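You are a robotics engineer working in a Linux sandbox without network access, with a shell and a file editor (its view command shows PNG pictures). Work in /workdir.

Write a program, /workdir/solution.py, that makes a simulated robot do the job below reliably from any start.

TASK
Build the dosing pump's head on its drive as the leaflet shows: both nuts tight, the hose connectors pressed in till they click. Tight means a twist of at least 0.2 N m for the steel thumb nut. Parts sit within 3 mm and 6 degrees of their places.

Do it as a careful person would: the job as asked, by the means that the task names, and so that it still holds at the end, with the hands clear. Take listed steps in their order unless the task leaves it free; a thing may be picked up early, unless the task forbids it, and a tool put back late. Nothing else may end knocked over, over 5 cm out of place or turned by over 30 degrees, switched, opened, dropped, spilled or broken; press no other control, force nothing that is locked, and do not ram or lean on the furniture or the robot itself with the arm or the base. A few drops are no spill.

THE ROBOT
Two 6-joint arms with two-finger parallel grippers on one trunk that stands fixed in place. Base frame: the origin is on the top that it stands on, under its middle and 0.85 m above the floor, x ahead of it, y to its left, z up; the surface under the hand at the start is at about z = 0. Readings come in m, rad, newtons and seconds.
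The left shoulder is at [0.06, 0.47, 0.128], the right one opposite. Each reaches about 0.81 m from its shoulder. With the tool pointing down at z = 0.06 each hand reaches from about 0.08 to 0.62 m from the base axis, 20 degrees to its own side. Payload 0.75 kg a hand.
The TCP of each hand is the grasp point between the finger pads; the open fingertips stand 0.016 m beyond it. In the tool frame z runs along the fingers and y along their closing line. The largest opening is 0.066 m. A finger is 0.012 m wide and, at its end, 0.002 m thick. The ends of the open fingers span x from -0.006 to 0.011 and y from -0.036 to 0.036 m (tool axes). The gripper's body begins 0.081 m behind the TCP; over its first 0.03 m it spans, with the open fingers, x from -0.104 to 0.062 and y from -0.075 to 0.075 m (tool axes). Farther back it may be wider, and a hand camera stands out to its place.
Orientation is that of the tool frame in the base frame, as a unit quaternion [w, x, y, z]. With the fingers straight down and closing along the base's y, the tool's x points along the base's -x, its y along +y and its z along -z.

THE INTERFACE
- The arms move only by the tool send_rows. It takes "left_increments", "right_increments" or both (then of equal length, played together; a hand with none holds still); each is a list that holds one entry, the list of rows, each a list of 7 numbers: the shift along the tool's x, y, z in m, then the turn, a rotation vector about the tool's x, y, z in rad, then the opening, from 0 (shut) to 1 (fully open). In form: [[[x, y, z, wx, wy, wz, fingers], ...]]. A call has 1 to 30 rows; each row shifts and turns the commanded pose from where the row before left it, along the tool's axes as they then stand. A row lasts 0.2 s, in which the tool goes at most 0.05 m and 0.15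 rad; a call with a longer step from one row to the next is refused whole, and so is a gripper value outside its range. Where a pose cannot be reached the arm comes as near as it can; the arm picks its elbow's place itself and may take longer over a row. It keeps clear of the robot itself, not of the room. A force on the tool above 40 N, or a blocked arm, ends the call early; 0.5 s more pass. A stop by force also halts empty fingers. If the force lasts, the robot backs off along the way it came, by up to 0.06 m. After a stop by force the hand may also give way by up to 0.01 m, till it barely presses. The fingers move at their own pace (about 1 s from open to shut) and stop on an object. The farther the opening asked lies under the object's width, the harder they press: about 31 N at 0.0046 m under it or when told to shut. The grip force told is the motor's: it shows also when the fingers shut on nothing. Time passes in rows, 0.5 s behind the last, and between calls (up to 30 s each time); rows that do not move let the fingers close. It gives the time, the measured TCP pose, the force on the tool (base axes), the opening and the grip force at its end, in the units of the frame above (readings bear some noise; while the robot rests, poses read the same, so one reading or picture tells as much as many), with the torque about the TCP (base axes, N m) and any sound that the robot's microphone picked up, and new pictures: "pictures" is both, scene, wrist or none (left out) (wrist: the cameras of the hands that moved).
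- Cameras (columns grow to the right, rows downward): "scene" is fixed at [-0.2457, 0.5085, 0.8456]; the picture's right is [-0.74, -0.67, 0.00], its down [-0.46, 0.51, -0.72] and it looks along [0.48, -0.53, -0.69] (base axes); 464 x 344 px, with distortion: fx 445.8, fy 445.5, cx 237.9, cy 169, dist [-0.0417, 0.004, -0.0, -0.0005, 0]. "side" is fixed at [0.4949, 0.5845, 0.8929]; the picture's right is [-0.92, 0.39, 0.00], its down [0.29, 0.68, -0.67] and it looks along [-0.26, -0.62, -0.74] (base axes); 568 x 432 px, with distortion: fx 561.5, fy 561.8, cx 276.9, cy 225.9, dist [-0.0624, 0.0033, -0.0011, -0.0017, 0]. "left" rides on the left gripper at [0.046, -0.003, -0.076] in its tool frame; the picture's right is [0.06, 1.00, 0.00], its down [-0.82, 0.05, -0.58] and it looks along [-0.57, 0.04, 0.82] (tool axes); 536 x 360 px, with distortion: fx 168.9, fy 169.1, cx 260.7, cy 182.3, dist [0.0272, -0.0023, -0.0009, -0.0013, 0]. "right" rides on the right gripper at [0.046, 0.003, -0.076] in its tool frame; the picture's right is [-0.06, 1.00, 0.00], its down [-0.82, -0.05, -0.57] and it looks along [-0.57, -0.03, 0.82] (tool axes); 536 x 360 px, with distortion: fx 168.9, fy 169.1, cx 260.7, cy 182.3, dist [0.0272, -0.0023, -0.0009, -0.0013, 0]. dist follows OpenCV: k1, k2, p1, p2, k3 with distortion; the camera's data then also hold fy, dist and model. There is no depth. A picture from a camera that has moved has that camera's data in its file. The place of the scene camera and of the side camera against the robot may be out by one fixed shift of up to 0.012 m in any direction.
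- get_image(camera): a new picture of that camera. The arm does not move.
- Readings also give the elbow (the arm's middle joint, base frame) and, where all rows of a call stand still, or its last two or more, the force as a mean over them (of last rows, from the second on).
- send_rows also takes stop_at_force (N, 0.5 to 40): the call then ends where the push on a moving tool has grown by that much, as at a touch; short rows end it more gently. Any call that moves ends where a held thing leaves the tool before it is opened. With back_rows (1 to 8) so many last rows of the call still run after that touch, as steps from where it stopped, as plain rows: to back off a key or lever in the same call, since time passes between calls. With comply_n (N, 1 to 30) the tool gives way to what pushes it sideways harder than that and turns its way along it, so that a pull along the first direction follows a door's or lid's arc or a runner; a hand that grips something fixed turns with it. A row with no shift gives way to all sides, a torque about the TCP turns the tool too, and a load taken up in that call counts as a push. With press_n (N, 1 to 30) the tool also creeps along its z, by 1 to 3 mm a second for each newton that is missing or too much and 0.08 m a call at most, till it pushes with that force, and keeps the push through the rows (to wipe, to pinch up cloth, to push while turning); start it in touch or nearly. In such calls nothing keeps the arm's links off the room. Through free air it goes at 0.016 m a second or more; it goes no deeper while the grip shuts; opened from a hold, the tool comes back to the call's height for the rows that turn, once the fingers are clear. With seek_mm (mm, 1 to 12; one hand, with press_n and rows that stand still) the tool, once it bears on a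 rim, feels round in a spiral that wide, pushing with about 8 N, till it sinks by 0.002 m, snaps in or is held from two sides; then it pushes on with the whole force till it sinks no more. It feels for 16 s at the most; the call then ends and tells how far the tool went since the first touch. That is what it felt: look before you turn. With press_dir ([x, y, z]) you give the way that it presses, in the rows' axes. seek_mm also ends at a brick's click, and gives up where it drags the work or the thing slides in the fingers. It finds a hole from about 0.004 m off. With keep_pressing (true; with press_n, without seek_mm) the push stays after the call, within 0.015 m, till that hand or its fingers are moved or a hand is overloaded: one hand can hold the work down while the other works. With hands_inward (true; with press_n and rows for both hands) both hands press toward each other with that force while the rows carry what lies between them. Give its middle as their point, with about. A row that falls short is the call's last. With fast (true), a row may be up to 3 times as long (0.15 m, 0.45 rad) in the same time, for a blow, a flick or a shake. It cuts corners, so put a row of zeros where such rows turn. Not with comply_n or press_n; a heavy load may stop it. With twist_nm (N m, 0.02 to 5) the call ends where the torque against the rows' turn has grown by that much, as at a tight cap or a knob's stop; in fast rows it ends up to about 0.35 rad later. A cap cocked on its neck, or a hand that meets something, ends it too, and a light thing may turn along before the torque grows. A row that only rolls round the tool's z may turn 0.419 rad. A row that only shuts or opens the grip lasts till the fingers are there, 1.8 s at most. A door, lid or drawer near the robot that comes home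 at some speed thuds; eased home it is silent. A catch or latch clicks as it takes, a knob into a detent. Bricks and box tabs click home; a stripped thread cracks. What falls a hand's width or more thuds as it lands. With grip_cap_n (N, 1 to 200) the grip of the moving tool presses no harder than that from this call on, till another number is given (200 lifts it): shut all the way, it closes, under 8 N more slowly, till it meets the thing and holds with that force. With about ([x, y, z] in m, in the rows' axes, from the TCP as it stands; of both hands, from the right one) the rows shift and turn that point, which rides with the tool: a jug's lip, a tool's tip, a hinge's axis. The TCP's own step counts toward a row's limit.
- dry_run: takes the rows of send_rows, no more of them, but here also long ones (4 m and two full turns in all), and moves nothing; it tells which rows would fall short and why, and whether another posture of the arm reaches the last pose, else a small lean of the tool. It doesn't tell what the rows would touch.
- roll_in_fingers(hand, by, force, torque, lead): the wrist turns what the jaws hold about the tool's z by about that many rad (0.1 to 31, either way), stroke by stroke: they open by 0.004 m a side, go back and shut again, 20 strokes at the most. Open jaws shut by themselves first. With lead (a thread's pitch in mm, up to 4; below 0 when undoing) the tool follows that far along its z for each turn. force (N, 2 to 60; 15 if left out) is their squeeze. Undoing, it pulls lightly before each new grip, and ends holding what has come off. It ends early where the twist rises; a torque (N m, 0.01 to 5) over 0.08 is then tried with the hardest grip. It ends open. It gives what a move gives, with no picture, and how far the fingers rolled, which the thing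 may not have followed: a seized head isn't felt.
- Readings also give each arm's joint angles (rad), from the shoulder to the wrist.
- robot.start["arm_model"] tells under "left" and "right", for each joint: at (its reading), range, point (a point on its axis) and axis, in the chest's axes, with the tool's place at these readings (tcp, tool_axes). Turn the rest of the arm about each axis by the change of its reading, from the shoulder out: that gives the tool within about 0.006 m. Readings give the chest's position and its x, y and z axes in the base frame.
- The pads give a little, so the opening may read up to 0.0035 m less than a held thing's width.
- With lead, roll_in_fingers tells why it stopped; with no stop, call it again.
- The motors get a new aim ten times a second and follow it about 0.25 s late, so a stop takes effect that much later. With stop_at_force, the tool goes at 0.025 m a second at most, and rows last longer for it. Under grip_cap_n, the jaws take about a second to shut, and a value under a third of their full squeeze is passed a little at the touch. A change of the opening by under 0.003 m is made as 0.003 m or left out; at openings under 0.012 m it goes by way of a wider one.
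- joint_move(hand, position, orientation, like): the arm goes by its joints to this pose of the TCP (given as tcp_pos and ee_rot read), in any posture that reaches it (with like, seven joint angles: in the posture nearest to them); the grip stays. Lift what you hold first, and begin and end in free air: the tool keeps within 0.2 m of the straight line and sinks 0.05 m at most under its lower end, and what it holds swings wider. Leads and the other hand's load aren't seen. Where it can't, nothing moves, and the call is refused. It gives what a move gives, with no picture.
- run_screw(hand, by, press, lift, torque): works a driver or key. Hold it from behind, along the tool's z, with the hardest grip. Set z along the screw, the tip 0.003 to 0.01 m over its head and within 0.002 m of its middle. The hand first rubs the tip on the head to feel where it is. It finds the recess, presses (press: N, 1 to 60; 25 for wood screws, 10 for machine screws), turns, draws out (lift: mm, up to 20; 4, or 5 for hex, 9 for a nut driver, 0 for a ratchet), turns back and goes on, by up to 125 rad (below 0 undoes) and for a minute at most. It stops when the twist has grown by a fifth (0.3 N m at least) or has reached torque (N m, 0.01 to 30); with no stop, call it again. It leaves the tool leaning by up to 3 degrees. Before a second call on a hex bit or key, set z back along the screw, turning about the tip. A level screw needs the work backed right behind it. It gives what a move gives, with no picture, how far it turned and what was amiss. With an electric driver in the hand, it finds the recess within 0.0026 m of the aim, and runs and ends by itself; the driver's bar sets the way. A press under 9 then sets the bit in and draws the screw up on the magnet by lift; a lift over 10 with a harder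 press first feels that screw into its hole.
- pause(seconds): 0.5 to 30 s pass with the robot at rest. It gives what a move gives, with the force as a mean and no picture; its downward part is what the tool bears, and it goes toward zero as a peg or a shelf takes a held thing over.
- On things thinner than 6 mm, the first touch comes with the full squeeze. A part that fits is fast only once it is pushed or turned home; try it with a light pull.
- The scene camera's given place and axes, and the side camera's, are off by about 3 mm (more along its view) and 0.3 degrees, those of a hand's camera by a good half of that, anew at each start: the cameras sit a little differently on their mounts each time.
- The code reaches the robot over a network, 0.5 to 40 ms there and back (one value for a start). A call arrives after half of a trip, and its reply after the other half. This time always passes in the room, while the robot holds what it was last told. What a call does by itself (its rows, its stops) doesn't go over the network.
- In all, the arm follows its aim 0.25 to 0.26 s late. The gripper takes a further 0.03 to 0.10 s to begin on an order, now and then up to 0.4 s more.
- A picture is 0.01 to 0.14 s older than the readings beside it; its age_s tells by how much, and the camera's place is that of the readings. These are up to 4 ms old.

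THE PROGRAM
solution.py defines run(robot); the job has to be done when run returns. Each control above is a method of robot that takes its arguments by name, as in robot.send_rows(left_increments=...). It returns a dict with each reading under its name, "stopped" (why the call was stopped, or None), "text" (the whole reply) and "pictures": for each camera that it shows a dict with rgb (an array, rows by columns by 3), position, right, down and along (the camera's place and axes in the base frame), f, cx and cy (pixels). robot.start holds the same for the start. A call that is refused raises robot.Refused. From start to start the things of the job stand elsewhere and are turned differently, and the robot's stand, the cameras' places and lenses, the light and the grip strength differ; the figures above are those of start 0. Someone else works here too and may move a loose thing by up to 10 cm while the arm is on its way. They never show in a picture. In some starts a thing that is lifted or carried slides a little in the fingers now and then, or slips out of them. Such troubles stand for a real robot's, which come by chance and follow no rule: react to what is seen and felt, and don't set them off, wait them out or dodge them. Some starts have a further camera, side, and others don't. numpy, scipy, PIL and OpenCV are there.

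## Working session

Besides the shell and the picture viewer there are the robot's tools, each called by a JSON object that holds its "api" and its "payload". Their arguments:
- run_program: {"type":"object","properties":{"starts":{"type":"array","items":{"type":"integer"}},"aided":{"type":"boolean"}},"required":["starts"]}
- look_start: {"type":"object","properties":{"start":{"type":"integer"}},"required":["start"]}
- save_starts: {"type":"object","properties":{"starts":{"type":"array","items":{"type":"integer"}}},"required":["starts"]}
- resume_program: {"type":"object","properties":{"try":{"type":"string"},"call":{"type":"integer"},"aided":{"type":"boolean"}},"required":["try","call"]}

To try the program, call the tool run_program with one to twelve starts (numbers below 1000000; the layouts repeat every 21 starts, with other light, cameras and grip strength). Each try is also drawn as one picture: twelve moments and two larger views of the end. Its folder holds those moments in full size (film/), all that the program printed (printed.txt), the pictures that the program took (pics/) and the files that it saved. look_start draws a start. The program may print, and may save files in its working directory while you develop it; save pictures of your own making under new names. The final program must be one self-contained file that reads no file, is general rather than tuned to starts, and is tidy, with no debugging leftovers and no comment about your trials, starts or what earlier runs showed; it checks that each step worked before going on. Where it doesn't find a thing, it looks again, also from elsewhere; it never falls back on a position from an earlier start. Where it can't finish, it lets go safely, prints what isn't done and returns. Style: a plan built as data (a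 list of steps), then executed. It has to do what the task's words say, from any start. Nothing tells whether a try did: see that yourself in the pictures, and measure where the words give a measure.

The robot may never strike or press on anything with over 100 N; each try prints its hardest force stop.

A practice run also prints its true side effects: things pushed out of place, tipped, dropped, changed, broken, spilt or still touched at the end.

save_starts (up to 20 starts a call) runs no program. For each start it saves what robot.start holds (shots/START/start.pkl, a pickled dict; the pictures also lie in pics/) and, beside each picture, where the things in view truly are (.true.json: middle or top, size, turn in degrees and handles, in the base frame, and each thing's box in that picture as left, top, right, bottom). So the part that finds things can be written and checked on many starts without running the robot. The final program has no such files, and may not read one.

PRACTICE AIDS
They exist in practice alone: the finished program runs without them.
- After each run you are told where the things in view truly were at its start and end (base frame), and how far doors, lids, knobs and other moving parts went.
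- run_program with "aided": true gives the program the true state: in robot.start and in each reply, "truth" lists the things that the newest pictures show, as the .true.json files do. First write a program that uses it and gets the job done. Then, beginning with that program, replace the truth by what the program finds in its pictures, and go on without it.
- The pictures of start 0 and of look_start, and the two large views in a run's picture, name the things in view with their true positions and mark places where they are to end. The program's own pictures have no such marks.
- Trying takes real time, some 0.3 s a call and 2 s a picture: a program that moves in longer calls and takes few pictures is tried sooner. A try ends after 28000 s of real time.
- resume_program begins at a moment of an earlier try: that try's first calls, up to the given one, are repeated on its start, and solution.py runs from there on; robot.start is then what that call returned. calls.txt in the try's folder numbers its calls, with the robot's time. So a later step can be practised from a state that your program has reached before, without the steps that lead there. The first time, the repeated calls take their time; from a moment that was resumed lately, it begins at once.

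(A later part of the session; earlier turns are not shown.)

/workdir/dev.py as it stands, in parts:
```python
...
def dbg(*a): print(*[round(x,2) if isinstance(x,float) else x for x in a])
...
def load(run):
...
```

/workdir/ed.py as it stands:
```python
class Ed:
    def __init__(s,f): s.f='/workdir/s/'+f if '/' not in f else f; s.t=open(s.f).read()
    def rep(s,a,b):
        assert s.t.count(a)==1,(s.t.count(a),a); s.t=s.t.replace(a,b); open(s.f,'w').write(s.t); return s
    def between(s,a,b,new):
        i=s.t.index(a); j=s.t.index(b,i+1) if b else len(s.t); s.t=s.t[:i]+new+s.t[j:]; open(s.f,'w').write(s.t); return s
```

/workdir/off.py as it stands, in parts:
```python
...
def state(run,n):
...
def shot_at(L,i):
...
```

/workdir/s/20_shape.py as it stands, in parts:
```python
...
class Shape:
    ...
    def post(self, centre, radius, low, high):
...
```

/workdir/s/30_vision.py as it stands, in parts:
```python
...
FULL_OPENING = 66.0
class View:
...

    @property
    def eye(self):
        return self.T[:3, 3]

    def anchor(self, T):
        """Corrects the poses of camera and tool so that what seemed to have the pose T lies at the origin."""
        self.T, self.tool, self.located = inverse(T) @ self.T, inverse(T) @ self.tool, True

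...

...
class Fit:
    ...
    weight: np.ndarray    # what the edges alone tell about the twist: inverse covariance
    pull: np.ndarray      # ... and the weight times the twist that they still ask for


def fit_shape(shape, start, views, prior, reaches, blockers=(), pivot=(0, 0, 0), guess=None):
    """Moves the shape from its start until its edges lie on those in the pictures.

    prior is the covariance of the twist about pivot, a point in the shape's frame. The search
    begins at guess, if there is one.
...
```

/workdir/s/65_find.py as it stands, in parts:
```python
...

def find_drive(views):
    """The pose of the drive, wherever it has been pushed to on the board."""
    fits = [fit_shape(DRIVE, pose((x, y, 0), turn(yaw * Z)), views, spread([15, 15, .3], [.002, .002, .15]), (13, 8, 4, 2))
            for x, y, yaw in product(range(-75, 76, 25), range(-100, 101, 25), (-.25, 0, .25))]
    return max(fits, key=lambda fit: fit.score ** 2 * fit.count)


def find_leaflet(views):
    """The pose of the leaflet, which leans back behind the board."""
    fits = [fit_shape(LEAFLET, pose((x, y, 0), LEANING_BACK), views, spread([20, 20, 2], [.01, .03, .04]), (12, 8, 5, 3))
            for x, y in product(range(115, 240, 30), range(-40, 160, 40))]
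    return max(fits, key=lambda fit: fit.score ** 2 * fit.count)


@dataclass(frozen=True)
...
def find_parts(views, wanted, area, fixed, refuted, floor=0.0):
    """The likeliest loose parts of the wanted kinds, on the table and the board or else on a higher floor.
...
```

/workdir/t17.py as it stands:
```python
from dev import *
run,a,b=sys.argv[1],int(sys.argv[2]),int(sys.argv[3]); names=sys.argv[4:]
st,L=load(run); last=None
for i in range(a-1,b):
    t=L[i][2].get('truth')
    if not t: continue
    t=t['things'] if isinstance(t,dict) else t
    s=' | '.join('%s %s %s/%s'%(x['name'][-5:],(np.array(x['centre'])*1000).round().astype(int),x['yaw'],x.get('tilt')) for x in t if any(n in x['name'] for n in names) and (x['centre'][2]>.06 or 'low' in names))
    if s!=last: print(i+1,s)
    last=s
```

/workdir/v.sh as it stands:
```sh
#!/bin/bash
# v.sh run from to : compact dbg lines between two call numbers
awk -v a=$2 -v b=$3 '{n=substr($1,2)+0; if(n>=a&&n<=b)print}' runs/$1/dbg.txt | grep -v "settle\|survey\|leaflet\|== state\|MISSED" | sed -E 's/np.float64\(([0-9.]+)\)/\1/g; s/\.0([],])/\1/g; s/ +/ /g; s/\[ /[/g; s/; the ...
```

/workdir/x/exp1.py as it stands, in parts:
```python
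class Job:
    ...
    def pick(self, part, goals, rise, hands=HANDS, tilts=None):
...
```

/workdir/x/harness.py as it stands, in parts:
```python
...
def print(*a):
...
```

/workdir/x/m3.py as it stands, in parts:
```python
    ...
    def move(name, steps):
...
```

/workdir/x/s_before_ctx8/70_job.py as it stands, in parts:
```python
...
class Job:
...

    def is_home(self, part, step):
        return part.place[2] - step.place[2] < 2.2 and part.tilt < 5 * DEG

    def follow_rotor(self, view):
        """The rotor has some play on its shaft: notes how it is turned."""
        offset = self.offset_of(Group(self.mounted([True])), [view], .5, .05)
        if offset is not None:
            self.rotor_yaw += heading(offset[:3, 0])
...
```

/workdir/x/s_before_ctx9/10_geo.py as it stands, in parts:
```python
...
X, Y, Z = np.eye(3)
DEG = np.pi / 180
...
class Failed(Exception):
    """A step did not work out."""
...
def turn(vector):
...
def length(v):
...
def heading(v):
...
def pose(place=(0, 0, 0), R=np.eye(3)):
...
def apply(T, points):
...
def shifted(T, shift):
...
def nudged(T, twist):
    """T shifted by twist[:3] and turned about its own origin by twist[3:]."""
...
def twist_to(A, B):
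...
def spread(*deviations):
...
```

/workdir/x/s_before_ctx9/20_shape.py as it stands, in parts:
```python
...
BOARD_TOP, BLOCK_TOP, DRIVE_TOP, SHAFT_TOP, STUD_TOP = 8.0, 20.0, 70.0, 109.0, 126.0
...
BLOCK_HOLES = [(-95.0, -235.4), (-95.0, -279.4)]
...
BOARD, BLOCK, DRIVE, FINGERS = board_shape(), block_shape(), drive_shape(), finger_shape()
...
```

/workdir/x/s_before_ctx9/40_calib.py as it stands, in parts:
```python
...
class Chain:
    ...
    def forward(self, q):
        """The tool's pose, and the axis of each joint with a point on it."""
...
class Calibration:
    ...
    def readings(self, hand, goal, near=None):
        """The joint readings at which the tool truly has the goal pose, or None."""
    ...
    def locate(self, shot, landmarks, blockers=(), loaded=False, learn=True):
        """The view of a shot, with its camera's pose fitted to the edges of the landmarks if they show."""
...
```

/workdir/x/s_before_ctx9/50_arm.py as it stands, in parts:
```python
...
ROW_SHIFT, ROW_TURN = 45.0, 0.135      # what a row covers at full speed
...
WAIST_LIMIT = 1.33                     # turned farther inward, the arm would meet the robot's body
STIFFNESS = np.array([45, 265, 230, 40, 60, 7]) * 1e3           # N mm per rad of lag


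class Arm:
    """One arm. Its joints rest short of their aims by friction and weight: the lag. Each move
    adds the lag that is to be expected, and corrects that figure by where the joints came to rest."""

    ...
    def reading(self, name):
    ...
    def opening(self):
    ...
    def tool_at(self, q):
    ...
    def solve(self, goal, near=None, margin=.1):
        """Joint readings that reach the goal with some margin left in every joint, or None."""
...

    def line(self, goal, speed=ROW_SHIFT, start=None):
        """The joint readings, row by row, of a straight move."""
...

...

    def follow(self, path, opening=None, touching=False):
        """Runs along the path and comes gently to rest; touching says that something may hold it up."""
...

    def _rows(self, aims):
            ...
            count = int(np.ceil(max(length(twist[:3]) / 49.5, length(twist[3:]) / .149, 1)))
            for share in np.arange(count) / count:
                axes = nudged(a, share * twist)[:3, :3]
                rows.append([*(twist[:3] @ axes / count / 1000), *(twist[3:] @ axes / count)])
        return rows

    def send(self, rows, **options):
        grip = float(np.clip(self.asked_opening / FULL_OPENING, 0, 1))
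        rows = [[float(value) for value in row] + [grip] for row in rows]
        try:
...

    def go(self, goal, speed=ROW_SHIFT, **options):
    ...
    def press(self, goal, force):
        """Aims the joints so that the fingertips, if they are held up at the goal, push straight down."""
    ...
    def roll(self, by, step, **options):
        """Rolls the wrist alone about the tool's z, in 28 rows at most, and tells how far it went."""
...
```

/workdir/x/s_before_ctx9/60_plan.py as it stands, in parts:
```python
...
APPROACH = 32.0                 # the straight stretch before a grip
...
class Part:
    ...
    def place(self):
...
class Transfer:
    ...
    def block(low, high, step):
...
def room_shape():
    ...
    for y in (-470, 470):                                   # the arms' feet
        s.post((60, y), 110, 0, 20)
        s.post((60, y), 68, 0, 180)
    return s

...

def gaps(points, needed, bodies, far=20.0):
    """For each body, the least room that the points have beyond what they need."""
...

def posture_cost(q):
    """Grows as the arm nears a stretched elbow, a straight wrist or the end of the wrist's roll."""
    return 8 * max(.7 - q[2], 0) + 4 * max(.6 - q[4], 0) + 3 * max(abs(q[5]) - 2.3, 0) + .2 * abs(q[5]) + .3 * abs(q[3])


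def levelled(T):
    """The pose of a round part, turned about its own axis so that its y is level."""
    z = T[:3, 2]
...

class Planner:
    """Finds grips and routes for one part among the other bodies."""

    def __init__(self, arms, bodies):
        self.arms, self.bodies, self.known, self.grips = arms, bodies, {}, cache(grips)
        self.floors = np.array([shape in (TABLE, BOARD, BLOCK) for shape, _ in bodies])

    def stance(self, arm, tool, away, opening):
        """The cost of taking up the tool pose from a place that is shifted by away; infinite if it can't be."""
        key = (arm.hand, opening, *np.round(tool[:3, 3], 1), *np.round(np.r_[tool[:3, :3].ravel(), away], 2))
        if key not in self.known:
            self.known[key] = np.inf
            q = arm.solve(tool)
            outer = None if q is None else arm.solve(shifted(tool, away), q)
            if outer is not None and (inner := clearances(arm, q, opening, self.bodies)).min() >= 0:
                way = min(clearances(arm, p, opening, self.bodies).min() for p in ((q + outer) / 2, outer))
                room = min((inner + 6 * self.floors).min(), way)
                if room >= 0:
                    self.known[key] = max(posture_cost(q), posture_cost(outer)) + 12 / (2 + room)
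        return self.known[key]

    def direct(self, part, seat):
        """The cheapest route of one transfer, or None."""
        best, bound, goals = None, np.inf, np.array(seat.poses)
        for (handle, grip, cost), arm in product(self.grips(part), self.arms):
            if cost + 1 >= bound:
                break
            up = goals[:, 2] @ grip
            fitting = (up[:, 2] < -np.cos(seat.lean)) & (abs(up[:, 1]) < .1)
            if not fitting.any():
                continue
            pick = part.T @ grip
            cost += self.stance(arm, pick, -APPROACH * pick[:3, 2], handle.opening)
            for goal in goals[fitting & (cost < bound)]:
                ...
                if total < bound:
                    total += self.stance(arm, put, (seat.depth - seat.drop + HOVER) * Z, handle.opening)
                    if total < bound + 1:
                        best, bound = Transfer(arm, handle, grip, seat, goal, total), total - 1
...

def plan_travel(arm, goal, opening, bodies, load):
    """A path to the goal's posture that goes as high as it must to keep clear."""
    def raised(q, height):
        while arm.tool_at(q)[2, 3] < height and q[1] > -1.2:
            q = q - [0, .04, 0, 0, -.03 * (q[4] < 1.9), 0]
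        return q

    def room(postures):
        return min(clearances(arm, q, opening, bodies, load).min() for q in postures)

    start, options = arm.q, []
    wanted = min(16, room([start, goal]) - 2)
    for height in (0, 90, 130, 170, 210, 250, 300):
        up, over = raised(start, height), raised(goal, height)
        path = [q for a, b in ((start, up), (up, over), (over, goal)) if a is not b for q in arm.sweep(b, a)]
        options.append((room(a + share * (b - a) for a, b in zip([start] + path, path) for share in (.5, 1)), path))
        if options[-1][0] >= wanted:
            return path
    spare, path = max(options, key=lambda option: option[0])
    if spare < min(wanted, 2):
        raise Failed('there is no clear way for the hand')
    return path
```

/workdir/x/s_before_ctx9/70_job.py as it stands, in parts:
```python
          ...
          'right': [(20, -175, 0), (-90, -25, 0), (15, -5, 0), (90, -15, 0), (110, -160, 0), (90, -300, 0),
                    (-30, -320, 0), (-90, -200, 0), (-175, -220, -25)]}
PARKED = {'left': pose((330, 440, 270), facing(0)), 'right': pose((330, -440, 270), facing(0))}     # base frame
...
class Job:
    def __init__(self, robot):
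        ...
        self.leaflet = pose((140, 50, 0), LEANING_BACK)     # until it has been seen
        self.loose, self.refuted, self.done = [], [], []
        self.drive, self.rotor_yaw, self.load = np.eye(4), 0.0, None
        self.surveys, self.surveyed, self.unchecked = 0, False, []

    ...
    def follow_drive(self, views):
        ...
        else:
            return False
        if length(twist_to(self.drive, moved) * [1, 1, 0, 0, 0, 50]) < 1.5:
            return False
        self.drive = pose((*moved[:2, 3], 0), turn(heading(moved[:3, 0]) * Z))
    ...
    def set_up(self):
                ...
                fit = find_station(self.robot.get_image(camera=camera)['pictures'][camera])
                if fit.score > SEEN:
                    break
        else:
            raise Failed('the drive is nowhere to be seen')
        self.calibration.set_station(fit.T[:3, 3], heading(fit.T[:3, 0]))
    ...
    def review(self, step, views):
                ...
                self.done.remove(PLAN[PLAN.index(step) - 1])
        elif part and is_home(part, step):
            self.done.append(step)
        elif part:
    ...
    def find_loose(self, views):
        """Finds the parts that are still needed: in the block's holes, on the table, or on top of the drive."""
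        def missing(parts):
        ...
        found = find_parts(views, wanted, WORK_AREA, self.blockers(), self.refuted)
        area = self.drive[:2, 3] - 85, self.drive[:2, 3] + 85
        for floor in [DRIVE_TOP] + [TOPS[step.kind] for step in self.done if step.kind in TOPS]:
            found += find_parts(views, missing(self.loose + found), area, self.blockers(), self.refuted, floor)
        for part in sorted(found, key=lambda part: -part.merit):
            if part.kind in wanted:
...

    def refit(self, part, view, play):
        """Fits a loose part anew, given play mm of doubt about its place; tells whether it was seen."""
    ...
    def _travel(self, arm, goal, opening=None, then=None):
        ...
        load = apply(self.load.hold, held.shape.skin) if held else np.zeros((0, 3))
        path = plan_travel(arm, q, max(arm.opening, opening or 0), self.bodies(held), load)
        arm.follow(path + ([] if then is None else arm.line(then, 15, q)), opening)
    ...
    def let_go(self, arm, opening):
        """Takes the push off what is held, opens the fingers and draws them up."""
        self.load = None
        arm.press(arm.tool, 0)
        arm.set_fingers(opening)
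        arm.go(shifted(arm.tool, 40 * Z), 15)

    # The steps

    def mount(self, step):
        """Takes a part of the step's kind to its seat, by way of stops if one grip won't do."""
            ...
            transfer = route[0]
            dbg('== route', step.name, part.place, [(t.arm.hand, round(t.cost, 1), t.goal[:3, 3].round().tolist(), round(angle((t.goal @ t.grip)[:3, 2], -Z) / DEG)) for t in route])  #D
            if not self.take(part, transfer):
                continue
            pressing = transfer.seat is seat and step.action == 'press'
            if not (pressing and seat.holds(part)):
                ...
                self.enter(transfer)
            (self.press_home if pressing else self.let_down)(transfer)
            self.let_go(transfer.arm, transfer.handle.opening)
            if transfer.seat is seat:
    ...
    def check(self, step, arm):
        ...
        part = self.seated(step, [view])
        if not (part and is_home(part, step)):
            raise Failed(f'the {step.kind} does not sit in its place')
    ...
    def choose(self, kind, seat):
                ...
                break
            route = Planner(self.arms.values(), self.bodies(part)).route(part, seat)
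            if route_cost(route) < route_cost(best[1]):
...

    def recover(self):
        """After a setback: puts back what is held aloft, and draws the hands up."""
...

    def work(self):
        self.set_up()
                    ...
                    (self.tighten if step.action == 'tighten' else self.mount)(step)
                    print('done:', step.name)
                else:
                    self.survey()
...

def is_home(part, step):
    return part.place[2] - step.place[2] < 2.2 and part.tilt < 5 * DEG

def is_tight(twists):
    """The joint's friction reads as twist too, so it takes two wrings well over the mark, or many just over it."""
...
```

View /workdir/v/a.png

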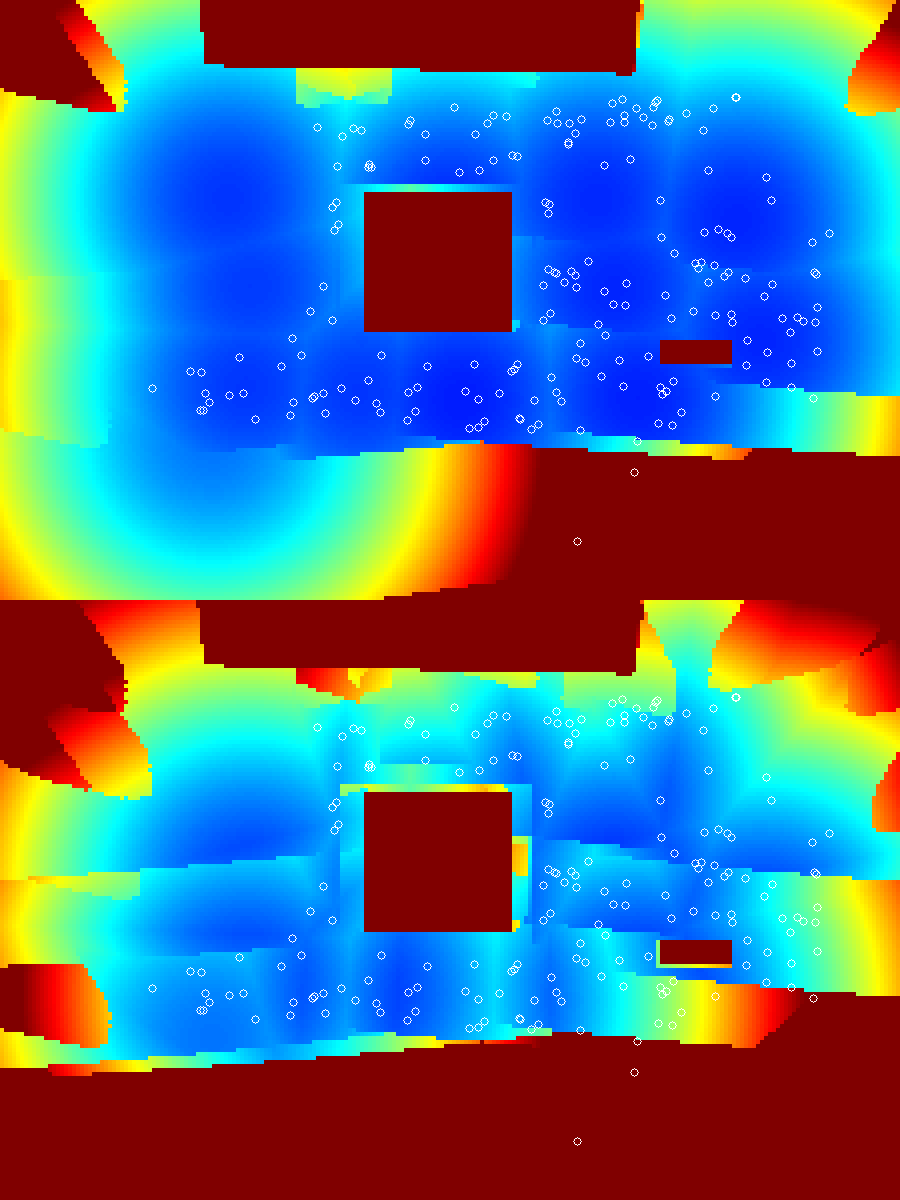

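```bash
cd /workdir && n=$(grep "no clear way" runs/026_start49/dbg.txt | head -1 | sed 's/\[\([0-9]*\) .*/\1/'); ./v.sh 026_start49 $((n-14)) $n 200 | tail -8; ./v.sh 026_start49 $((n+25)) $((n+40)) 200 | grep route; echo; for w in "does not lie" "not where"; do n=$(grep "$w" runs/026_start46/dbg.txt | head -1 | sed 's/\[\([0-9]*\) .*/\1/'); ./v.sh 026_start46 $((n-10)) $n 180 | tail -10; echo; done; python3 t17.py 026_start46 180 300 cover low | tail -5
```

```text
[253 271] load 0.85 h0.88/90 fit 0.86/41 [0.2 -0. -0.1] [-0.1 -0.1 -0.1] at [0.6 0.5 117.6] TRUE-est [-0.6 -1.3 -0.3] tilt 1/1
[255 272] load 0.85 h0.89/96 fit 0.86/42 [0.2 -0.1 -0.1] [-0.2 -0.1 0. ] at [0.6 0.4 114.9] TRUE-est [-0.6 -1.3 0.3] tilt 1/0
[255 272] tap (0, 0) sunk 11.08 off [0.6 0.4] [8.3, -15.4, 0.1]
[257 274] load 0.81 h0.86/100 fit 0.88/38 [0.2 -0.1 -0. ] [-0.2 -0. -0. ] at [0.7 0.3 109.2] TRUE-est [-0.7 -1.2 0. ] tilt 0/0
[261 277] on seat cover 0.85/56@109.4 0.85/57@109.6 0.21/55@116.1 0.15/59@120.1 0.12/85@125.3 [0.5 0.5 109.6] 0.37
[261 277] ** done: cover on the studs
[261 277] == route nut 1 on its stud [-138.6 -374.9 8. ] [('right', 6.1, [0, -49, 129], 0)]
[262 285] ** setback: there is no clear way for the hand
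[291 313] == route nut 1 on its stud [-118.1 -111.9 16. ] [('right', 2.4, [0, -49, 129], 0)]

[185 196] == route cassette on the studs [69.6 229.2 7.6] [('left', 6.3, [0, 0, 70], 35)]
[188 203] refit 0.63 0.87/157 [0.2 0.1 0. ] [0.2 0.2 -0.3]
[190 205] refit 0.8 0.78/102 [-0.2 -0.3 0.2] [-0.1 -0.2 -0.1]
[190 205] grip miss [-2.3 0.8 -1.2] [-0.1 0.3 0.3] TRUE-est [0.3 -0.2 0.6] tilt 0/0
[192 206] refit 0.0 0.81/113 [-0.1 0.1 -0.3] [-0. -0.1 -0.1]
[192 206] grip miss [-0.5 0.9 -0.1] [0. -0.2 0.1] TRUE-est [0.5 -0.4 0.9] tilt 0/0
[193 207] gripped 11.6 33.1
[195 208] load 0.85 fit 0.14/115 [-0.3 0.1 -0.1] [0.4 -0.6 0.4] at [67.4 230.5 32.5] TRUE-est [6.6 1.2 -13. ] tilt 12/0
[195 208] slid 0.16 [0.7 0.1 1.1] 13 TRUE-est [8.5 -2.8 -11.4] tilt 12/13
[195 208] ** setback: the cassette does not lie in the fingers as it should

[266 304] load 0.73 h0.64/18 fit 0.76/115 [0.2 -0. -0. ] [0.8 1.2 0.1] at [-0.2 0. 119.5] TRUE-est [0.2 -0.8 0. ] tilt 1/0
[266 304] tap (-0.7, 0) sunk 6.52 off [-0.2 0. ] [11.9, -16.6, 1]
[268 307] load 0.82 h0.89/23 fit 0.79/99 [0.1 -0.1 -0.2] [0.8 1.3 0.3] at [-0.5 -0.8 69.6] TRUE-est [0.5 -0.1 0.9] tilt 0/0
[272 310] on seat cassette 0.88/105@70.2 0.60/101@71.5 0.23/113@77.5 0.14/111@81.2 0.06/118@87.1 [-0.2 0.1 70.2] 0.09
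[272 310] ** done: cassette on the studs
[272 310] == route cover on the studs [-143.2 230.5 7.3] [('right', 4.1, [0, 0, 109], 22)]
[275 320] refit 0.01 0.42/69 [-0.8 1.4 -0.1] [0. -0.3 0.4]
[275 320] found 0.0 cover 0.53@[-145, 236, 7]/7
[275 320] ** setback: the cover is not where it was

180 cover [187 140  21] 60.0/0
```

```bash
cd /workdir && ./v.sh 026_start46 226 268 150 | grep "route\|tap\|gripped\|slid"; ./v.sh 026_start46 300 330 150 | head -18;  python3 t17.py 026_start46 186 200 cass low; python3 t16.py 026_start46 192 199 left | cut -c1-140; python3 t15.py 026_start46:188,192,195,275 "crop=None" s=1.1 cols=2
```

```text
[230 245] == route cassette on the studs [73.7 231.5 7.3] [('left', 6.4, [0, 0, 70], 35)]
[236 283] gripped 11.6 33.0
[248 292] tap (0, 0) sunk 0.41 off [-0. -0.5] [11.1, -15, 6]
[254 297] tap (0, 0) sunk -0.33 off [2. -1.2] [11.5, -14.3, 5]
[260 300] tap (0.7, 0) sunk -0.48 off [1.3 -1.1] [12, -14.9, 5.2]
[266 304] tap (-0.7, 0) sunk 6.52 off [-0.2 0. ] [11.9, -16.6, 1]
[308 357] drive h0.75/462
[308 357] on seat cover 0.12/136@107.8 0.11/156@113.9 0.15/151@117.4 0.21/188@121.9 0.16/189@125.5 [-0.2 0.1 121.9] 0.19
[308 357] on seat connector 0.00/74@28.3 0.00/105@32.3 0.00/103@36.3 [-95. -235.4 28.3] 0.0
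[308 357] on seat connector 0.00/115@28.4 0.00/145@32.2 0.00/148@36.3 [-95. -279.4 28.4] 0.0
[308 357] found 0.0 cover 0.58@[-143, 231, 8]/0
[308 357] found 0.0 connector 0.93@[-56, -276, 15]/90 0.91@[-59, -233, 15]/90
[308 357] found 0.0 nut 0.95@[-165, -99, 8]/0 0.76@[-154, 60, 11]/41
[308 357] found 70.0 cover
[308 357] found 79.8 cover
[308 357] found 105.6 cover
[308 357] found 109.0 cover
[308 357] == route cover on the studs [-143.3 230.6 7.9] [('right', 4.1, [0, 0, 109], 22)]
[310 392] refit 0.03 0.45/70 [-1.9 2.2 0.1] [-0. -0.1 2.4]
[312 393] refit 0.13 0.27/66 [-0.8 0. 0. ] [0.2 -0.3 0.7]
[312 393] grip miss [0.8 -0.7 0.2] [0.1 -0.2 -0. ] TRUE-est [2.2 -2.9 0.2] tilt 0/0
[313 395] gripped 17.5 33.3
[315 396] load 0.01 fit 0.35/65 [0.2 0. -0.3] [0.7 -0.4 0.1] at [-144.8 233.5 39.3] TRUE-est [2.8 -3.4 -1.1] tilt 1/1
[315 396] slid 0.54 [-0.5 0. -1.9] 1 TRUE-est [2.9 -3.1 -2.8] tilt 1/1
186 sette [393 135  38] -62.0/0
194 sette [397 137  50] -60.0/13
195 sette [397 138  49] -60.0/12
196 sette [397 137  38] -60.0/0
198 sette [400 137  42] -61.0/6
199 sette [399 137  40] -61.0/4
200 sette [397 137  38] -61.0/0
192 get_image
193 207 1 [0. 0. 0.] [0. 0. 0.] g0 -> [436.1 165.8  67.5] q5 -1.01 o11.6 F [5.7, -3.8, -0.3] T [-0.17, -0.06, 0.06] left joints allow a turn
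194 208 4 [-23.1   1.3 -26.4] [ 0.   -0.01  0.  ] g0 -> [434.5 165.7  92.4] q5 -0.91 o15.8 F [2.0, 0.1, -7.8] T [-0.11, -0.23, 0.19] left jo
195 get_image
196 210 4 [-15.9  -0.3 -23.9] [0. 0. 0.] g0 -> [435.9 165.4 103.2] q5 -0.89 o0.0 F [-1.6, 0.3, -1.0] T [-0.07, -0.15, 0.13] left joints allo
197 211 2 [-0.1  2.8  0.7] [-0.01 -0.01 -0.  ] g0 -> [438.2 164.6 104.5] q5 -0.90 o0.0 F [2.6, -1.7, 2.3] T [0.15, 0.14, -0.09] left joints 
198 212 6 [21.7 -0.3 27.9] [0.   0.01 0.  ] g0 -> [445.  164.8  85. ] q5 -1.03 o0.0 F [0.1, 1.4, 12.5] T [0.07, 0.16, -0.15] left joints all
199 213 1 [-21.3   6.1 -16.4] [-0.02 -0.06  0.01] g0 -> [445.2 164.5  85.4] q5 -1.03 o0.0 F [0.6, -1.1, -0.9] T [0.08, 0.01, -0.03] left joi
```

View /workdir/v/a.png

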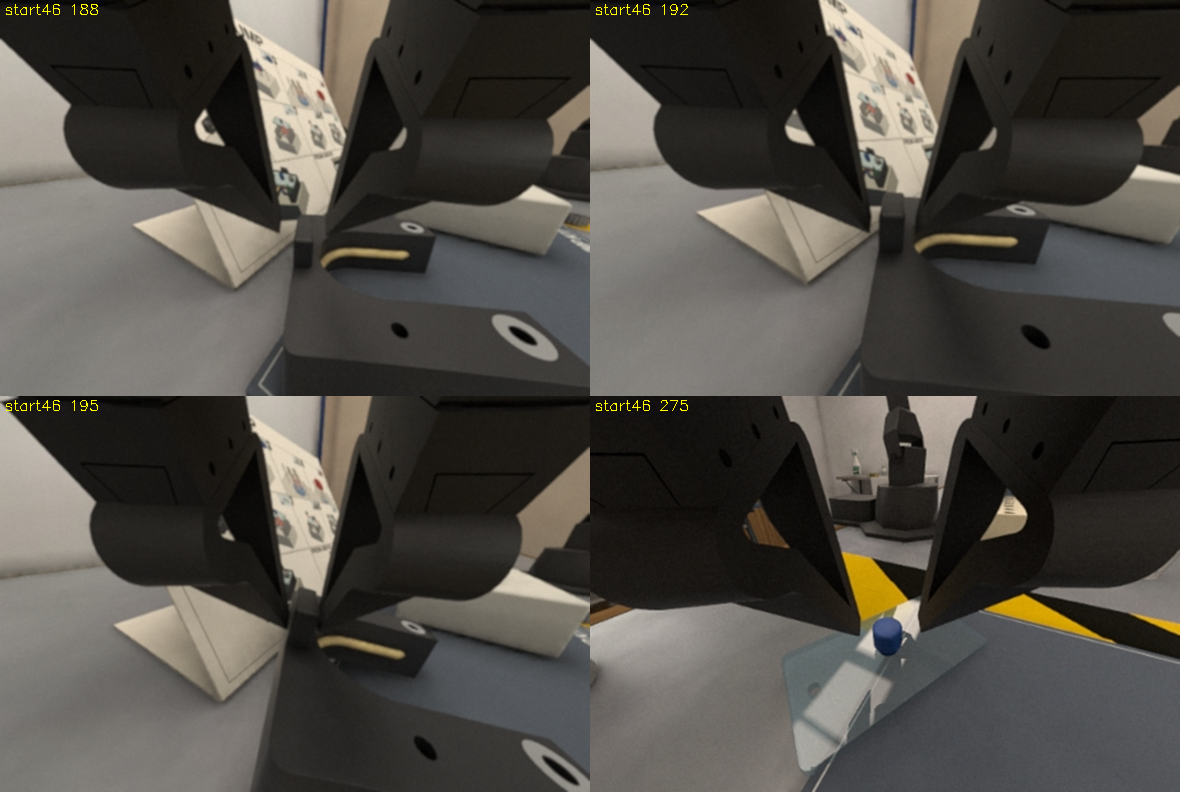

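```bash
cd /workdir && python3 - <<'E'
from ed import Ed
# ---- arm
e=Ed('50_arm.py')
e.rep("STIFFNESS =","FOLDED = 2.2                           # with the elbow bent farther, the hand may meet the arm's foot\nSTIFFNESS =")
e.between("    def line(self","    def follow(",'''    def stays_clear(self, path):
        """Asks the robot whether the arm stays clear of itself along the path, with a little to spare."""
        if max(q[2] for q in path) < FOLDED:
            return True
        postures = [self.q + self.lag] + [q + [0, 0, .03, 0, 0, 0] for q in path[::-int(np.ceil(len(path) / 30))][::-1]]
        poses = [self.chain.forward(q)[0] for q in postures]
        rows = [[*row(twist_to(a, b), a), self.asked_opening / FULL_OPENING] for a, b in zip(poses, poses[1:])]
        DRY[0] += 1  #D
        try:
            return 'fall short' not in self.robot.dry_run(**{self.hand + '_increments': [rows]})['text']
        except self.robot.Refused:
            return True

    def line(self, goal, speed=ROW_SHIFT, start=None):
        """The joint readings, row by row, of a straight move."""
        q = self.q if start is None else start
        T, path = self.tool_at(q), []
        twist = twist_to(T, goal)
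        count = int(np.ceil(max(length(twist[:3]) / min(speed, top_speed(q)), length(twist[3:]) / ROW_TURN, 1)))
        for share in np.arange(1, count + 1) / count:
            q = self.calibration.readings(self.hand, nudged(T, share * twist), q)
            if q is None:
                raise Failed('a pose is out of reach')
            path.append(q)
        return path

    def sweep(self, goal, start):
        """The joint readings, row by row, of a move on which the joints turn together."""
        postures = np.linspace(start, goal, 9)
        poses = [self.chain.forward(q)[0] for q in postures]
        twists = [twist_to(a, b) for a, b in zip(poses, poses[1:])]
        rows = np.cumsum([0] + [max(length(twist[:3]) / top_speed((a + b) / 2), length(twist[3:]) / ROW_TURN, 1e-6)
                                for twist, a, b in zip(twists, postures, postures[1:])])
        marks = np.linspace(0, rows[-1], int(np.ceil(rows[-1])) + 1)[1:]
        return [start + share * (goal - start) for share in np.interp(marks, rows, np.linspace(0, 1, 9))]

''')
e.rep('''            for share in np.arange(count) / count:
                axes = nudged(a, share * twist)[:3, :3]
                rows.append([*(twist[:3] @ axes / count / 1000), *(twist[3:] @ axes / count)])
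''','''            rows += [row(twist / count, nudged(a, share * twist)) for share in np.arange(count) / count]
''')
e.rep('''

class Arm:''','''DRY = [0]  #D


def top_speed(q):
    """The longest row. As the elbow straightens, the joints' drag reads as an ever greater force on the tool."""
    return ROW_SHIFT * np.clip((q[2] - .4) / .8, .25, 1)


def row(twist, T):
    """The six numbers of a row that moves a tool with the pose T by the twist."""
    return np.r_[twist[:3] @ T[:3, :3] / 1000, twist[3:] @ T[:3, :3]].tolist()


class Arm:''')
e.rep("rows = [[float(value) for value in row] + [grip] for row in rows]","rows = [[*map(float, move), grip] for move in rows]")
e.rep("self.asked_opening / FULL_OPENING] for a, b","self.grip] for a, b")
e.rep("        grip = float(np.clip(self.asked_opening / FULL_OPENING, 0, 1))\n        rows = [[*map(float, move), grip] for move in rows]","        rows = [[*map(float, move), self.grip] for move in rows]")
e.rep('''    @property
    def tool(self):''','''    @property
    def grip(self):
        """The last number of a row."""
        return float(np.clip(self.asked_opening / FULL_OPENING, 0, 1))

    @property
    def tool(self):''')
# ---- planner
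e=Ed('60_plan.py')
e.rep("""        s.post((60, y), 110, 0, 20)
        s.post((60, y), 68, 0, 180)""","""        s.post((60, y), 104, 0, 80)
        s.post((60, y), 60, 0, 170)""")
e.rep("def gaps(points, needed, bodies, far=20.0):","def gaps(points, needed, bodies, far=24.0):")
e.between("def posture_cost(q):","def levelled",'''def posture_cost(q):
    """Grows as the elbow nears either end, and as the wrist straightens or nears the end of its roll."""
    elbow = 8 * max(.7 - q[2], 0) + 3 * max(q[2] - 2.5, 0)
    return elbow + 4 * max(.6 - q[4], 0) + 3 * max(abs(q[5]) - 2.3, 0) + .2 * abs(q[5]) + .3 * abs(q[3])


''')
e.between("class Planner:","    def direct(",'''class Planner:
    """Finds grips and routes for one part among the other bodies, shunning tool poses at which it has failed."""

    def __init__(self, arms, bodies, shunned):
        self.arms, self.bodies, self.shunned, self.known, self.grips = arms, bodies, shunned, {}, cache(grips)
        self.floors = np.array([shape in (TABLE, BOARD, BLOCK) for shape, _ in bodies])

    def stance(self, arm, tool, away, opening, bound):
        """The cost of taking up the tool pose from a place that is shifted by away; infinite if it can't be."""
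        key = (arm.hand, opening, *np.round(tool[:3, 3], 1), *np.round(np.r_[tool[:3, :3].ravel(), away], 2))
        if key not in self.known:
            self.known[key] = self._stance(arm, tool, away, opening)
        cost, approach = self.known[key]
        if approach and cost < bound:
            self.known[key] = cost if arm.stays_clear(approach) else np.inf, None
        return self.known[key][0]

    def _stance(self, arm, tool, away, opening):
        q = arm.solve(tool)
        outer = None if q is None else arm.solve(shifted(tool, away), q)
        if outer is None or (inner := clearances(arm, q, opening, self.bodies)).min() < 0:
            return np.inf, None
        way = min(clearances(arm, p, opening, self.bodies).min() for p in ((q + outer) / 2, outer))
        if (room := min((inner + 6 * self.floors).min(), way)) < 0:
            return np.inf, None
        failures = sum(length(twist_to(tool, T) * [1, 1, 1, 50, 50, 50]) < 20 for T in self.shunned)
        unfolded = np.r_[outer[:2], min(outer[2], FOLDED - .3), outer[3:]]
        approach = [*np.linspace(arm.q, unfolded, 12)[1:], *np.linspace(unfolded, outer, 6)[1:], q]
        return max(posture_cost(q), posture_cost(outer)) + 12 / (2 + room) + 2 * failures, approach * (q[2] > FOLDED)

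''')
e.rep("cost += self.stance(arm, pick, -APPROACH * pick[:3, 2], handle.opening)","cost += self.stance(arm, pick, -APPROACH * pick[:3, 2], handle.opening, bound - cost)")
e.rep("""                    total += self.stance(arm, put, (seat.depth - seat.drop + HOVER) * Z, handle.opening)
""","""                    total += self.stance(arm, put, away, handle.opening, bound + 1 - total)
""")
e.rep("        best, bound, goals = None, np.inf, np.array(seat.poses)\n","        best, bound, goals, away = None, np.inf, np.array(seat.poses), (seat.depth - seat.drop + HOVER) * Z\n")
e.between("def plan_travel(",None,'''def plan_travel(arm, goal, opening, bodies, load):
    """A path to the goal's posture that goes as high as it must to keep clear, while the fingers take the opening."""
    def raised(q, height):
        while arm.tool_at(q)[2, 3] < height and q[1] > -1.2:
            q = q - [0, .04, .02 * (q[2] > FOLDED), 0, -.03 * (q[4] < 1.9), 0]
        return q

    def room(q, fingers_moving):
        widths = np.linspace(opening, arm.opening, 1 + fingers_moving * round(abs(opening - arm.opening) / 20))
        return min(clearances(arm, q, width, bodies, load).min() for width in widths)

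    def wanted(q):
        """Near either end of the way, less room has to do."""
        return min(20, *(least + .25 * length(arm.tool_at(q)[:3, 3] - place) for place, least in ends))

    start, options = arm.q, []
    ends = [(arm.tool_at(q)[:3, 3], room(q, q is start) - 2) for q in (start, goal)]
    for height in (0, 90, 130, 170, 210, 250, 300):
        up, over = raised(start, height), raised(goal, height)
        path = [q for a, b in ((start, up), (up, over), (over, goal)) if a is not b for q in arm.sweep(b, a)]
        postures = [q for a, b in zip([start] + path, path) for q in np.linspace(a, b, 4)[1:]]
        rooms = np.array([room(q, i < 21) for i, q in enumerate(postures)])
        lack = length(np.maximum([wanted(q) for q in postures] - rooms, 0))
        if rooms.min() > min(1, *(least - 2 for _, least in ends)) and arm.stays_clear(path):
            options.append((lack, path))
            if lack < 1:
                break
    if not options:
        raise Failed('there is no clear way for the hand')
    lack, path = min(options, key=lambda option: option[0])
    if lack >= 1: dbg('   tight way', lack, len(options), [round(e[1]) for e in ends])  #D
    return path
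''')
# ---- find
e=Ed('65_find.py')
e.between("def find_drive(views):","def find_leaflet",'''def find_drive(views):
    """The pose of the drive, wherever it has been pushed to on the board."""
    def merit(fit):
        return fit.score ** 2 * fit.count

    def fitted(starts, play, reaches):
        return [fit_shape(DRIVE, T, views, spread([play, play, .3], [.002, .002, .01 * play]), reaches) for T in starts]

    starts = product(range(-100, 101, 25), range(-100, 101, 25), range(-45, 46, 15))
    fits = fitted((pose((x, y, 0), turn(yaw * DEG * Z)) for x, y, yaw in starts), 15, (13, 6))
    return max(fitted((fit.T for fit in sorted(fits, key=merit)[-10:]), 10, (9, 6, 4, 2)), key=merit)


''')
e=Ed('30_vision.py')
e.rep('''    pull: np.ndarray      # ... and the weight times the twist that they still ask for
''','''    pull: np.ndarray      # ... and the weight times the twist that they still ask for

    @property
    def seen(self):
        """Whether the shape is there; the fewer the points, the more of them may meet edges by chance."""
        return self.count > 10 and self.score > .25 + 1.1 / np.sqrt(self.count)
''')
# ---- job
e=Ed('70_job.py')
e.rep("(-30, -320, 0), (-90, -200, 0), (-175, -220, -25)]}","(-30, -320, 0), (-90, -200, 0), (-175, -220, -25), (-170, -90, -25)]}")
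e.rep("        self.loose, self.refuted, self.done = [], [], []\n","        self.loose, self.refuted, self.shunned, self.clicked, self.done = [], [], [], [], []\n")
e.rep("        self.drive, self.rotor_yaw, self.load = np.eye(4), 0.0, None\n","        self.drive, self.rotor_yaw, self.load, self.stances = np.eye(4), 0.0, None, []\n")
e.rep("""        else:
            return False
        if length(twist_to(self.drive, moved)""","""        else:
            raise Failed('the drive is not where it was')
        if length(twist_to(self.drive, moved)""")
e.rep("""        elif part and is_home(part, step):
            self.done.append(step)""","""        elif part and self.is_home(part, step):
            self.done.append(step)""")
e.between("        area = self.drive[:2, 3] - 85","        for part in sorted(found",'''        floors = [(self.drive[:2, 3], 85, z) for z in [DRIVE_TOP] + [TOPS[s.kind] for s in self.done if s.kind in TOPS]]
        for middle, size, z in floors + [(np.mean(BLOCK_HOLES, 0), 55, BLOCK_TOP)]:
            area = middle - size, middle + size
            found += find_parts(views, missing(self.loose + found), area, self.blockers(), self.refuted, z)
''')
e.rep('"""Finds the parts that are still needed: in the block\'s holes, on the table, or on top of the drive."""','"""Finds the parts that are still needed: in the block\'s holes, on the table, on the drive or the block."""')
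e.rep("""        if fit.score > SEEN:
            part.T = fit.T
        return fit.score > SEEN
""","""        if fit.seen:
            part.T = fit.T
        return fit.seen
""")
e.rep('''    def refit(self, part, view, play):''','''    def is_home(self, part, step):
        """Whether a part that is on its seat is all the way down. A connector tells that by its click."""
        if step.action == 'press':
            return step in self.clicked
        return part.place[2] - step.place[2] < 2.2 and part.tilt < 5 * DEG

    def refit(self, part, view, play):''')
e.between("def is_home(part, step):","def is_tight","")
e.rep("if not (part and is_home(part, step)):","if not (part and self.is_home(part, step)):")
e.rep("path = plan_travel(arm, q, max(arm.opening, opening or 0), self.bodies(held), load)","path = plan_travel(arm, q, opening or arm.opening, self.bodies(held), load)")
e.between('''        """Takes the push off what is held''',"    # The steps",'''        """Takes the push off what is held, opens the fingers and draws them up."""
        self.load = None
        if arm.reading('force')[2] > 10:
            arm.press(arm.tool, 0)
        arm.asked_opening = opening
        arm.press(arm.tool, 0)
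        arm.go(shifted(arm.tool, 40 * Z), 15)

''')
e.rep('''            if not self.take(part, transfer):
                continue
''','''            self.stances = [part.T @ transfer.grip, transfer.goal @ transfer.grip]
            if not self.take(part, transfer):
                continue
''')
e.rep('''            (self.press_home if pressing else self.let_down)(transfer)
''','''            if pressing:
                self.press_home(transfer)
                self.clicked.append(step)
            else:
                self.let_down(transfer)
''')
e.rep("route = Planner(self.arms.values(), self.bodies(part)).route(part, seat)","route = Planner(self.arms.values(), self.bodies(part), self.shunned).route(part, seat)")
e.between("    def recover(self):","    def work(self):",'''    def put_back(self, load):
        """Takes a part that is held aloft back to where it was picked up."""
        arm = load.arm
        if length((arm.tool - load.source)[:2, 3]) > 15:
            with suppress(Failed):
                if load.part.place[2] < STUD_TOP + 14:
                    self.lift()
            if arm.opening > 4:
                self.travel(arm, shifted(load.source, APPROACH * Z))
        if arm.opening > 4:
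            arm.go(load.source, 10, touching=True)

    def recover(self):
        """After a setback: puts back what is held aloft, and draws the hands up."""
        self.shunned, self.stances = self.shunned + self.stances, []
        for _ in range(3):
            with suppress(Failed):
                if self.load and self.load.aloft and self.load.arm.opening > 4:
                    self.put_back(self.load)
                break
        self.load = None
        for arm in self.arms.values():
            with suppress(Failed):
                if arm.tool[2, 3] < 190:
                    self.let_go(arm, arm.asked_opening or arm.opening + 10)
                if arm.tool[2, 3] < 100:
                    arm.go(shifted(arm.tool, 40 * Z), 15)

''')
e.rep("""                    print('done:', step.name)
""","""                    self.stances = []
                    print('done:', step.name)
""")
e.rep("for t in route])  #D","for t in route], 'dry', DRY[0])  #D")
E
grep -n "follow_drive" s/*.py; grep -n "Planner\|Arm(" t10.py; cat t10.py | head -50; python3 build.py dev SETBACKS=3
```

```text
s/70_job.py:136:    def follow_drive(self, views):
s/70_job.py:191:            if not self.follow_drive(views):
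"""offline planner check on the true layouts"""
from dev import *
KIND={'pump rotor': 'rotor', 'rotor disc': 'disc', 'pump roller': 'roller', 'steel thumb nut': 'nut', 'tube cassette': 'cassette', 'pump cover': 'cover', 'hose connector': 'connector'}
def layout(n):
    T={}
    for f in glob.glob(f'shots/{n}/pics/*.true.json'):
        d=json.load(open(f))
        for t in (d['things'] if isinstance(d,dict) else d): T[t['name'],tuple(t['centre'])]=t
    return list(T.values())
def make(n):
    class R: start=pickle.load(open(f'shots/{n}/start.pkl','rb'))
    job=Job(R); L=layout(n); d=[t for t in L if t['name']=='pump drive'][0]; yaw=(d['yaw']+90)*DEG
    job.calibration.set_station(np.array(d['centre'])*1000+5*turn(yaw*Z)[:,0],yaw); B=job.calibration.base
    job.leaflet=pose((165 if n else 135,50,0),LEANING_BACK)
    for t in L:
        kind=KIND.get(t['name'])
        if not kind: continue
        c=np.array(t['centre'])*1000; foot=t['foot_top_z'][0]*1000; yaw=t['yaw']*DEG; R_=turn(yaw*Z)
        if kind in('rotor','disc'): c[2]=foot+4.4
        if kind in('cassette','cover'): c[2]=foot; R_=turn((yaw+np.pi/2)*Z)
        if kind=='cassette': c+=8*R_[:,0]
        if kind in('nut','roller','connector') and t['tilt']>10: R_=R_@turn(t['tilt']*DEG*X)
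        T=B@pose(c,R_)
        if kind in('rotor','disc','cover') and t['tilt']>3: T=resting_poses(SHAPES[kind],pose((*T[:2,3],RESTS[kind][0].height),T[:3,:3]))[-1]
        job.loose.append(Part(kind,T))
    return job
if __name__=='__main__':
  for n in map(int,sys.argv[1:]):
    job=make(n); s='%d:'%n
    for step in PLAN:
        if step.action!='tighten':
            t=time.process_time()
            try:
                part,route=job.choose(step.kind,job.seat(step)); job.loose.remove(part)
                s+=' %s[%s]'%(step.kind[:3],','.join('%s%.0f/%d'%(t.arm.hand[0],t.cost,round(angle((t.goal@t.grip)[:3,2],-Z)/DEG)) for t in route))
            except Failed as e: s+=' %s:FAIL%s'%(step.kind[:3],[(p.place.round().tolist(),round(p.tilt/DEG)) for p in job.loose if p.kind==step.kind])
            t=time.process_time()-t
            if t>4: s+='(%.0fs)'%t
        job.done.append(step)
    print(s,flush=True)
2198 lines
```

```bash
cd /workdir && python3 - <<'E'
s=open('t10.py').read()
s=s.replace("def layout(n):",'''def fake_clear(arm,path):
    if max(q[2] for q in path)<FOLDED: return True
    DRY[0]+=1
    for q in path[-3:]:
        T=arm.chain.forward(q+[0,0,.03,0,0,0])[0]; X=apply(T,np.array([(0,0,z) for z in np.linspace(-24,-91,8)]))-np.r_[arm.chain.points[0][:2],0]
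        if (np.hypot(np.hypot(X[:,0],X[:,1]),np.maximum(X[:,2]-18,0))-np.linspace(170,197,8)).min()<0: return False
    return True
Arm.stays_clear=fake_clear
def layout(n):''').replace("    print(s,flush=True)","    print(s,'dry',DRY[0],flush=True); DRY[0]=0")
open('t10.py','w').write(s)
E
cat /tmp/run10.sh; cat > /tmp/a.py <<'E'
import sys; sys.path.insert(0,'/workdir')
from off import *
import t10
run='026_start51'; st,L=load(run); job=state(run,1); arm=job.arms['right']
qs=[]
arm.follow=lambda path,opening=None: [print(arm.tool_at(q)[:3,3].round()) for q in path]
part=[p for p in job.loose if p.kind=='roller'][0]; job.shunned=[]
part,route=job.choose('roller',job.seat(PLAN[1])); g=part.T@route[0].grip
t=time.process_time(); job._travel(arm,shifted(g,-APPROACH*g[:3,2]),25.); print(time.process_time()-t)
# drive search
views=[job.locate(shot_at(L,i)[0],learn=False) for i in range(60,91) if L[i-1][0]=='get_image']
print([round(v.score,2) for v in views])
t=time.process_time(); f=find_drive(nearest(views,job.drive,5)); print(f.score,f.count,f.T[:3,3],heading(f.T[:3,0])/DEG,time.process_time()-t)
E
python3 /tmp/a.py
```

```text
cd /workdir; export OMP_NUM_THREADS=1; (python3 t10.py 0 1 2 3 4 5 6 7 8 9 10 > /tmp/a.txt 2>&1 & python3 t10.py 11 12 13 14 15 16 17 18 19 20 > /tmp/b.txt 2>&1; wait); cat /tmp/a.txt /tmp/b.txt | sed 's/ r..\[r[2-5]\/[0-9]*\]//g; s/ dis\[r[2-5]\/0\]//'Traceback (most recent call last):
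  File "/tmp/a.py", line 8, in <module>
    part,route=job.choose('roller',job.seat(PLAN[1])); g=part.T@route[0].grip
               ~~~~~~~~~~^^^^^^^^^^^^^^^^^^^^^^^^^^^^
  File "/workdir/s/70_job.py", line 495, in choose
    route = Planner(self.arms.values(), self.bodies(part), self.shunned).route(part, seat)
  File "/workdir/s/60_plan.py", line 298, in route
    best = self.direct(part, seat)
  File "/workdir/s/60_plan.py", line 267, in direct
    cost += self.stance(arm, pick, -APPROACH * pick[:3, 2], handle.opening, bound - cost)
            ~~~~~~~~~~~^^^^^^^^^^^^^^^^^^^^^^^^^^^^^^^^^^^^^^^^^^^^^^^^^^^^^^^^^^^^^^^^^^
  File "/workdir/s/60_plan.py", line 237, in stance
    self.known[key] = self._stance(arm, tool, away, opening)
                      ~~~~~~~~~~~~^^^^^^^^^^^^^^^^^^^^^^^^^^
  File "/workdir/s/60_plan.py", line 254, in _stance
    return max(posture_cost(q), posture_cost(outer)) + 12 / (2 + room) + 2 * failures, approach * (q[2] > FOLDED)
                                                                                       ~~~~~~~~~^~~~~~~~~~~~~~~~~
TypeError: can't multiply sequence by non-int of type 'numpy.bool'
```

```bash
cd /workdir && time bash /tmp/run10.sh 2>&1 | sed -E 's/ rot\[r[0-9]+\/[0-9]+\]//; s/ rol\[r[0-9]\/[0-9]+\]//g; s/ dis\[r[0-9]\/[0-9]+\]//; s/ nut\[r[0-9]\/[0-9]+\]//g' | cut -c1-220
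```

```text
Traceback (most recent call last):
  File "/workdir/t10.py", line 42, in <module>
    part,route=job.choose(step.kind,job.seat(step)); job.loose.remove(part)
               ~~~~~~~~~~^^^^^^^^^^^^^^^^^^^^^^^^^^
  File "/workdir/s/70_job.py", line 495, in choose
    route = Planner(self.arms.values(), self.bodies(part), self.shunned).route(part, seat)
  File "/workdir/s/60_plan.py", line 298, in route
    best = self.direct(part, seat)
  File "/workdir/s/60_plan.py", line 267, in direct
    cost += self.stance(arm, pick, -APPROACH * pick[:3, 2], handle.opening, bound - cost)
            ~~~~~~~~~~~^^^^^^^^^^^^^^^^^^^^^^^^^^^^^^^^^^^^^^^^^^^^^^^^^^^^^^^^^^^^^^^^^^
  File "/workdir/s/60_plan.py", line 237, in stance
    self.known[key] = self._stance(arm, tool, away, opening)
                      ~~~~~~~~~~~~^^^^^^^^^^^^^^^^^^^^^^^^^^
  File "/workdir/s/60_plan.py", line 254, in _stance
    return max(posture_cost(q), posture_cost(outer)) + 12 / (2 + room) + 2 * failures, approach * (q[2] > FOLDED)
                                                                                       ~~~~~~~~~^~~~~~~~~~~~~~~~~
TypeError: can't multiply sequence by non-int of type 'numpy.bool'
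Traceback (most recent call last):
  File "/workdir/t10.py", line 42, in <module>
    part,route=job.choose(step.kind,job.seat(step)); job.loose.remove(part)
               ~~~~~~~~~~^^^^^^^^^^^^^^^^^^^^^^^^^^
  File "/workdir/s/70_job.py", line 495, in choose
    route = Planner(self.arms.values(), self.bodies(part), self.shunned).route(part, seat)
  File "/workdir/s/60_plan.py", line 298, in route
    best = self.direct(part, seat)
  File "/workdir/s/60_plan.py", line 267, in direct
    cost += self.stance(arm, pick, -APPROACH * pick[:3, 2], handle.opening, bound - cost)
            ~~~~~~~~~~~^^^^^^^^^^^^^^^^^^^^^^^^^^^^^^^^^^^^^^^^^^^^^^^^^^^^^^^^^^^^^^^^^^
  File "/workdir/s/60_plan.py", line 237, in stance
    self.known[key] = self._stance(arm, tool, away, opening)
                      ~~~~~~~~~~~~^^^^^^^^^^^^^^^^^^^^^^^^^^
  File "/workdir/s/60_plan.py", line 254, in _stance
    return max(posture_cost(q), posture_cost(outer)) + 12 / (2 + room) + 2 * failures, approach * (q[2] > FOLDED)
                                                                                       ~~~~~~~~~^~~~~~~~~~~~~~~~~
TypeError: can't multiply sequence by non-int of type 'numpy.bool'
real	0m0.333s
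user	0m0.590s
sys	0m0.048s
```

```bash
cd /workdir && python3 - <<'E'
from ed import Ed
e=Ed('60_plan.py')
e.rep("""        return max(posture_cost(q), posture_cost(outer)) + 12 / (2 + room) + 2 * failures, approach * (q[2] > FOLDED)
""","""        cost = max(posture_cost(q), posture_cost(outer)) + 12 / (2 + room) + 2 * failures
        return cost, approach if q[2] > FOLDED else None
""")
E
python3 /tmp/a.py
```

```text
[ -7. -10. 172.]
[-13. -42. 181.]
[-22. -75. 186.]
[ -33. -108.  187.]
[ -47. -141.  184.]
[ -63. -173.  177.]
[ -48. -157.  141.]
[ -36. -145.  102.]
[ -27. -137.   62.]
0.49579122899999994
[0.39, 0.93, 0.29, 0.46, 0.89, 0.22, 0.46, 0.25, 0.28, 0.33, 0.65, 0.62, 0.83, 0.55]
0.7940072654148957 266 [ 27.83 -72.26  -0.03] -49.727682448381614 8.007499039999999
```

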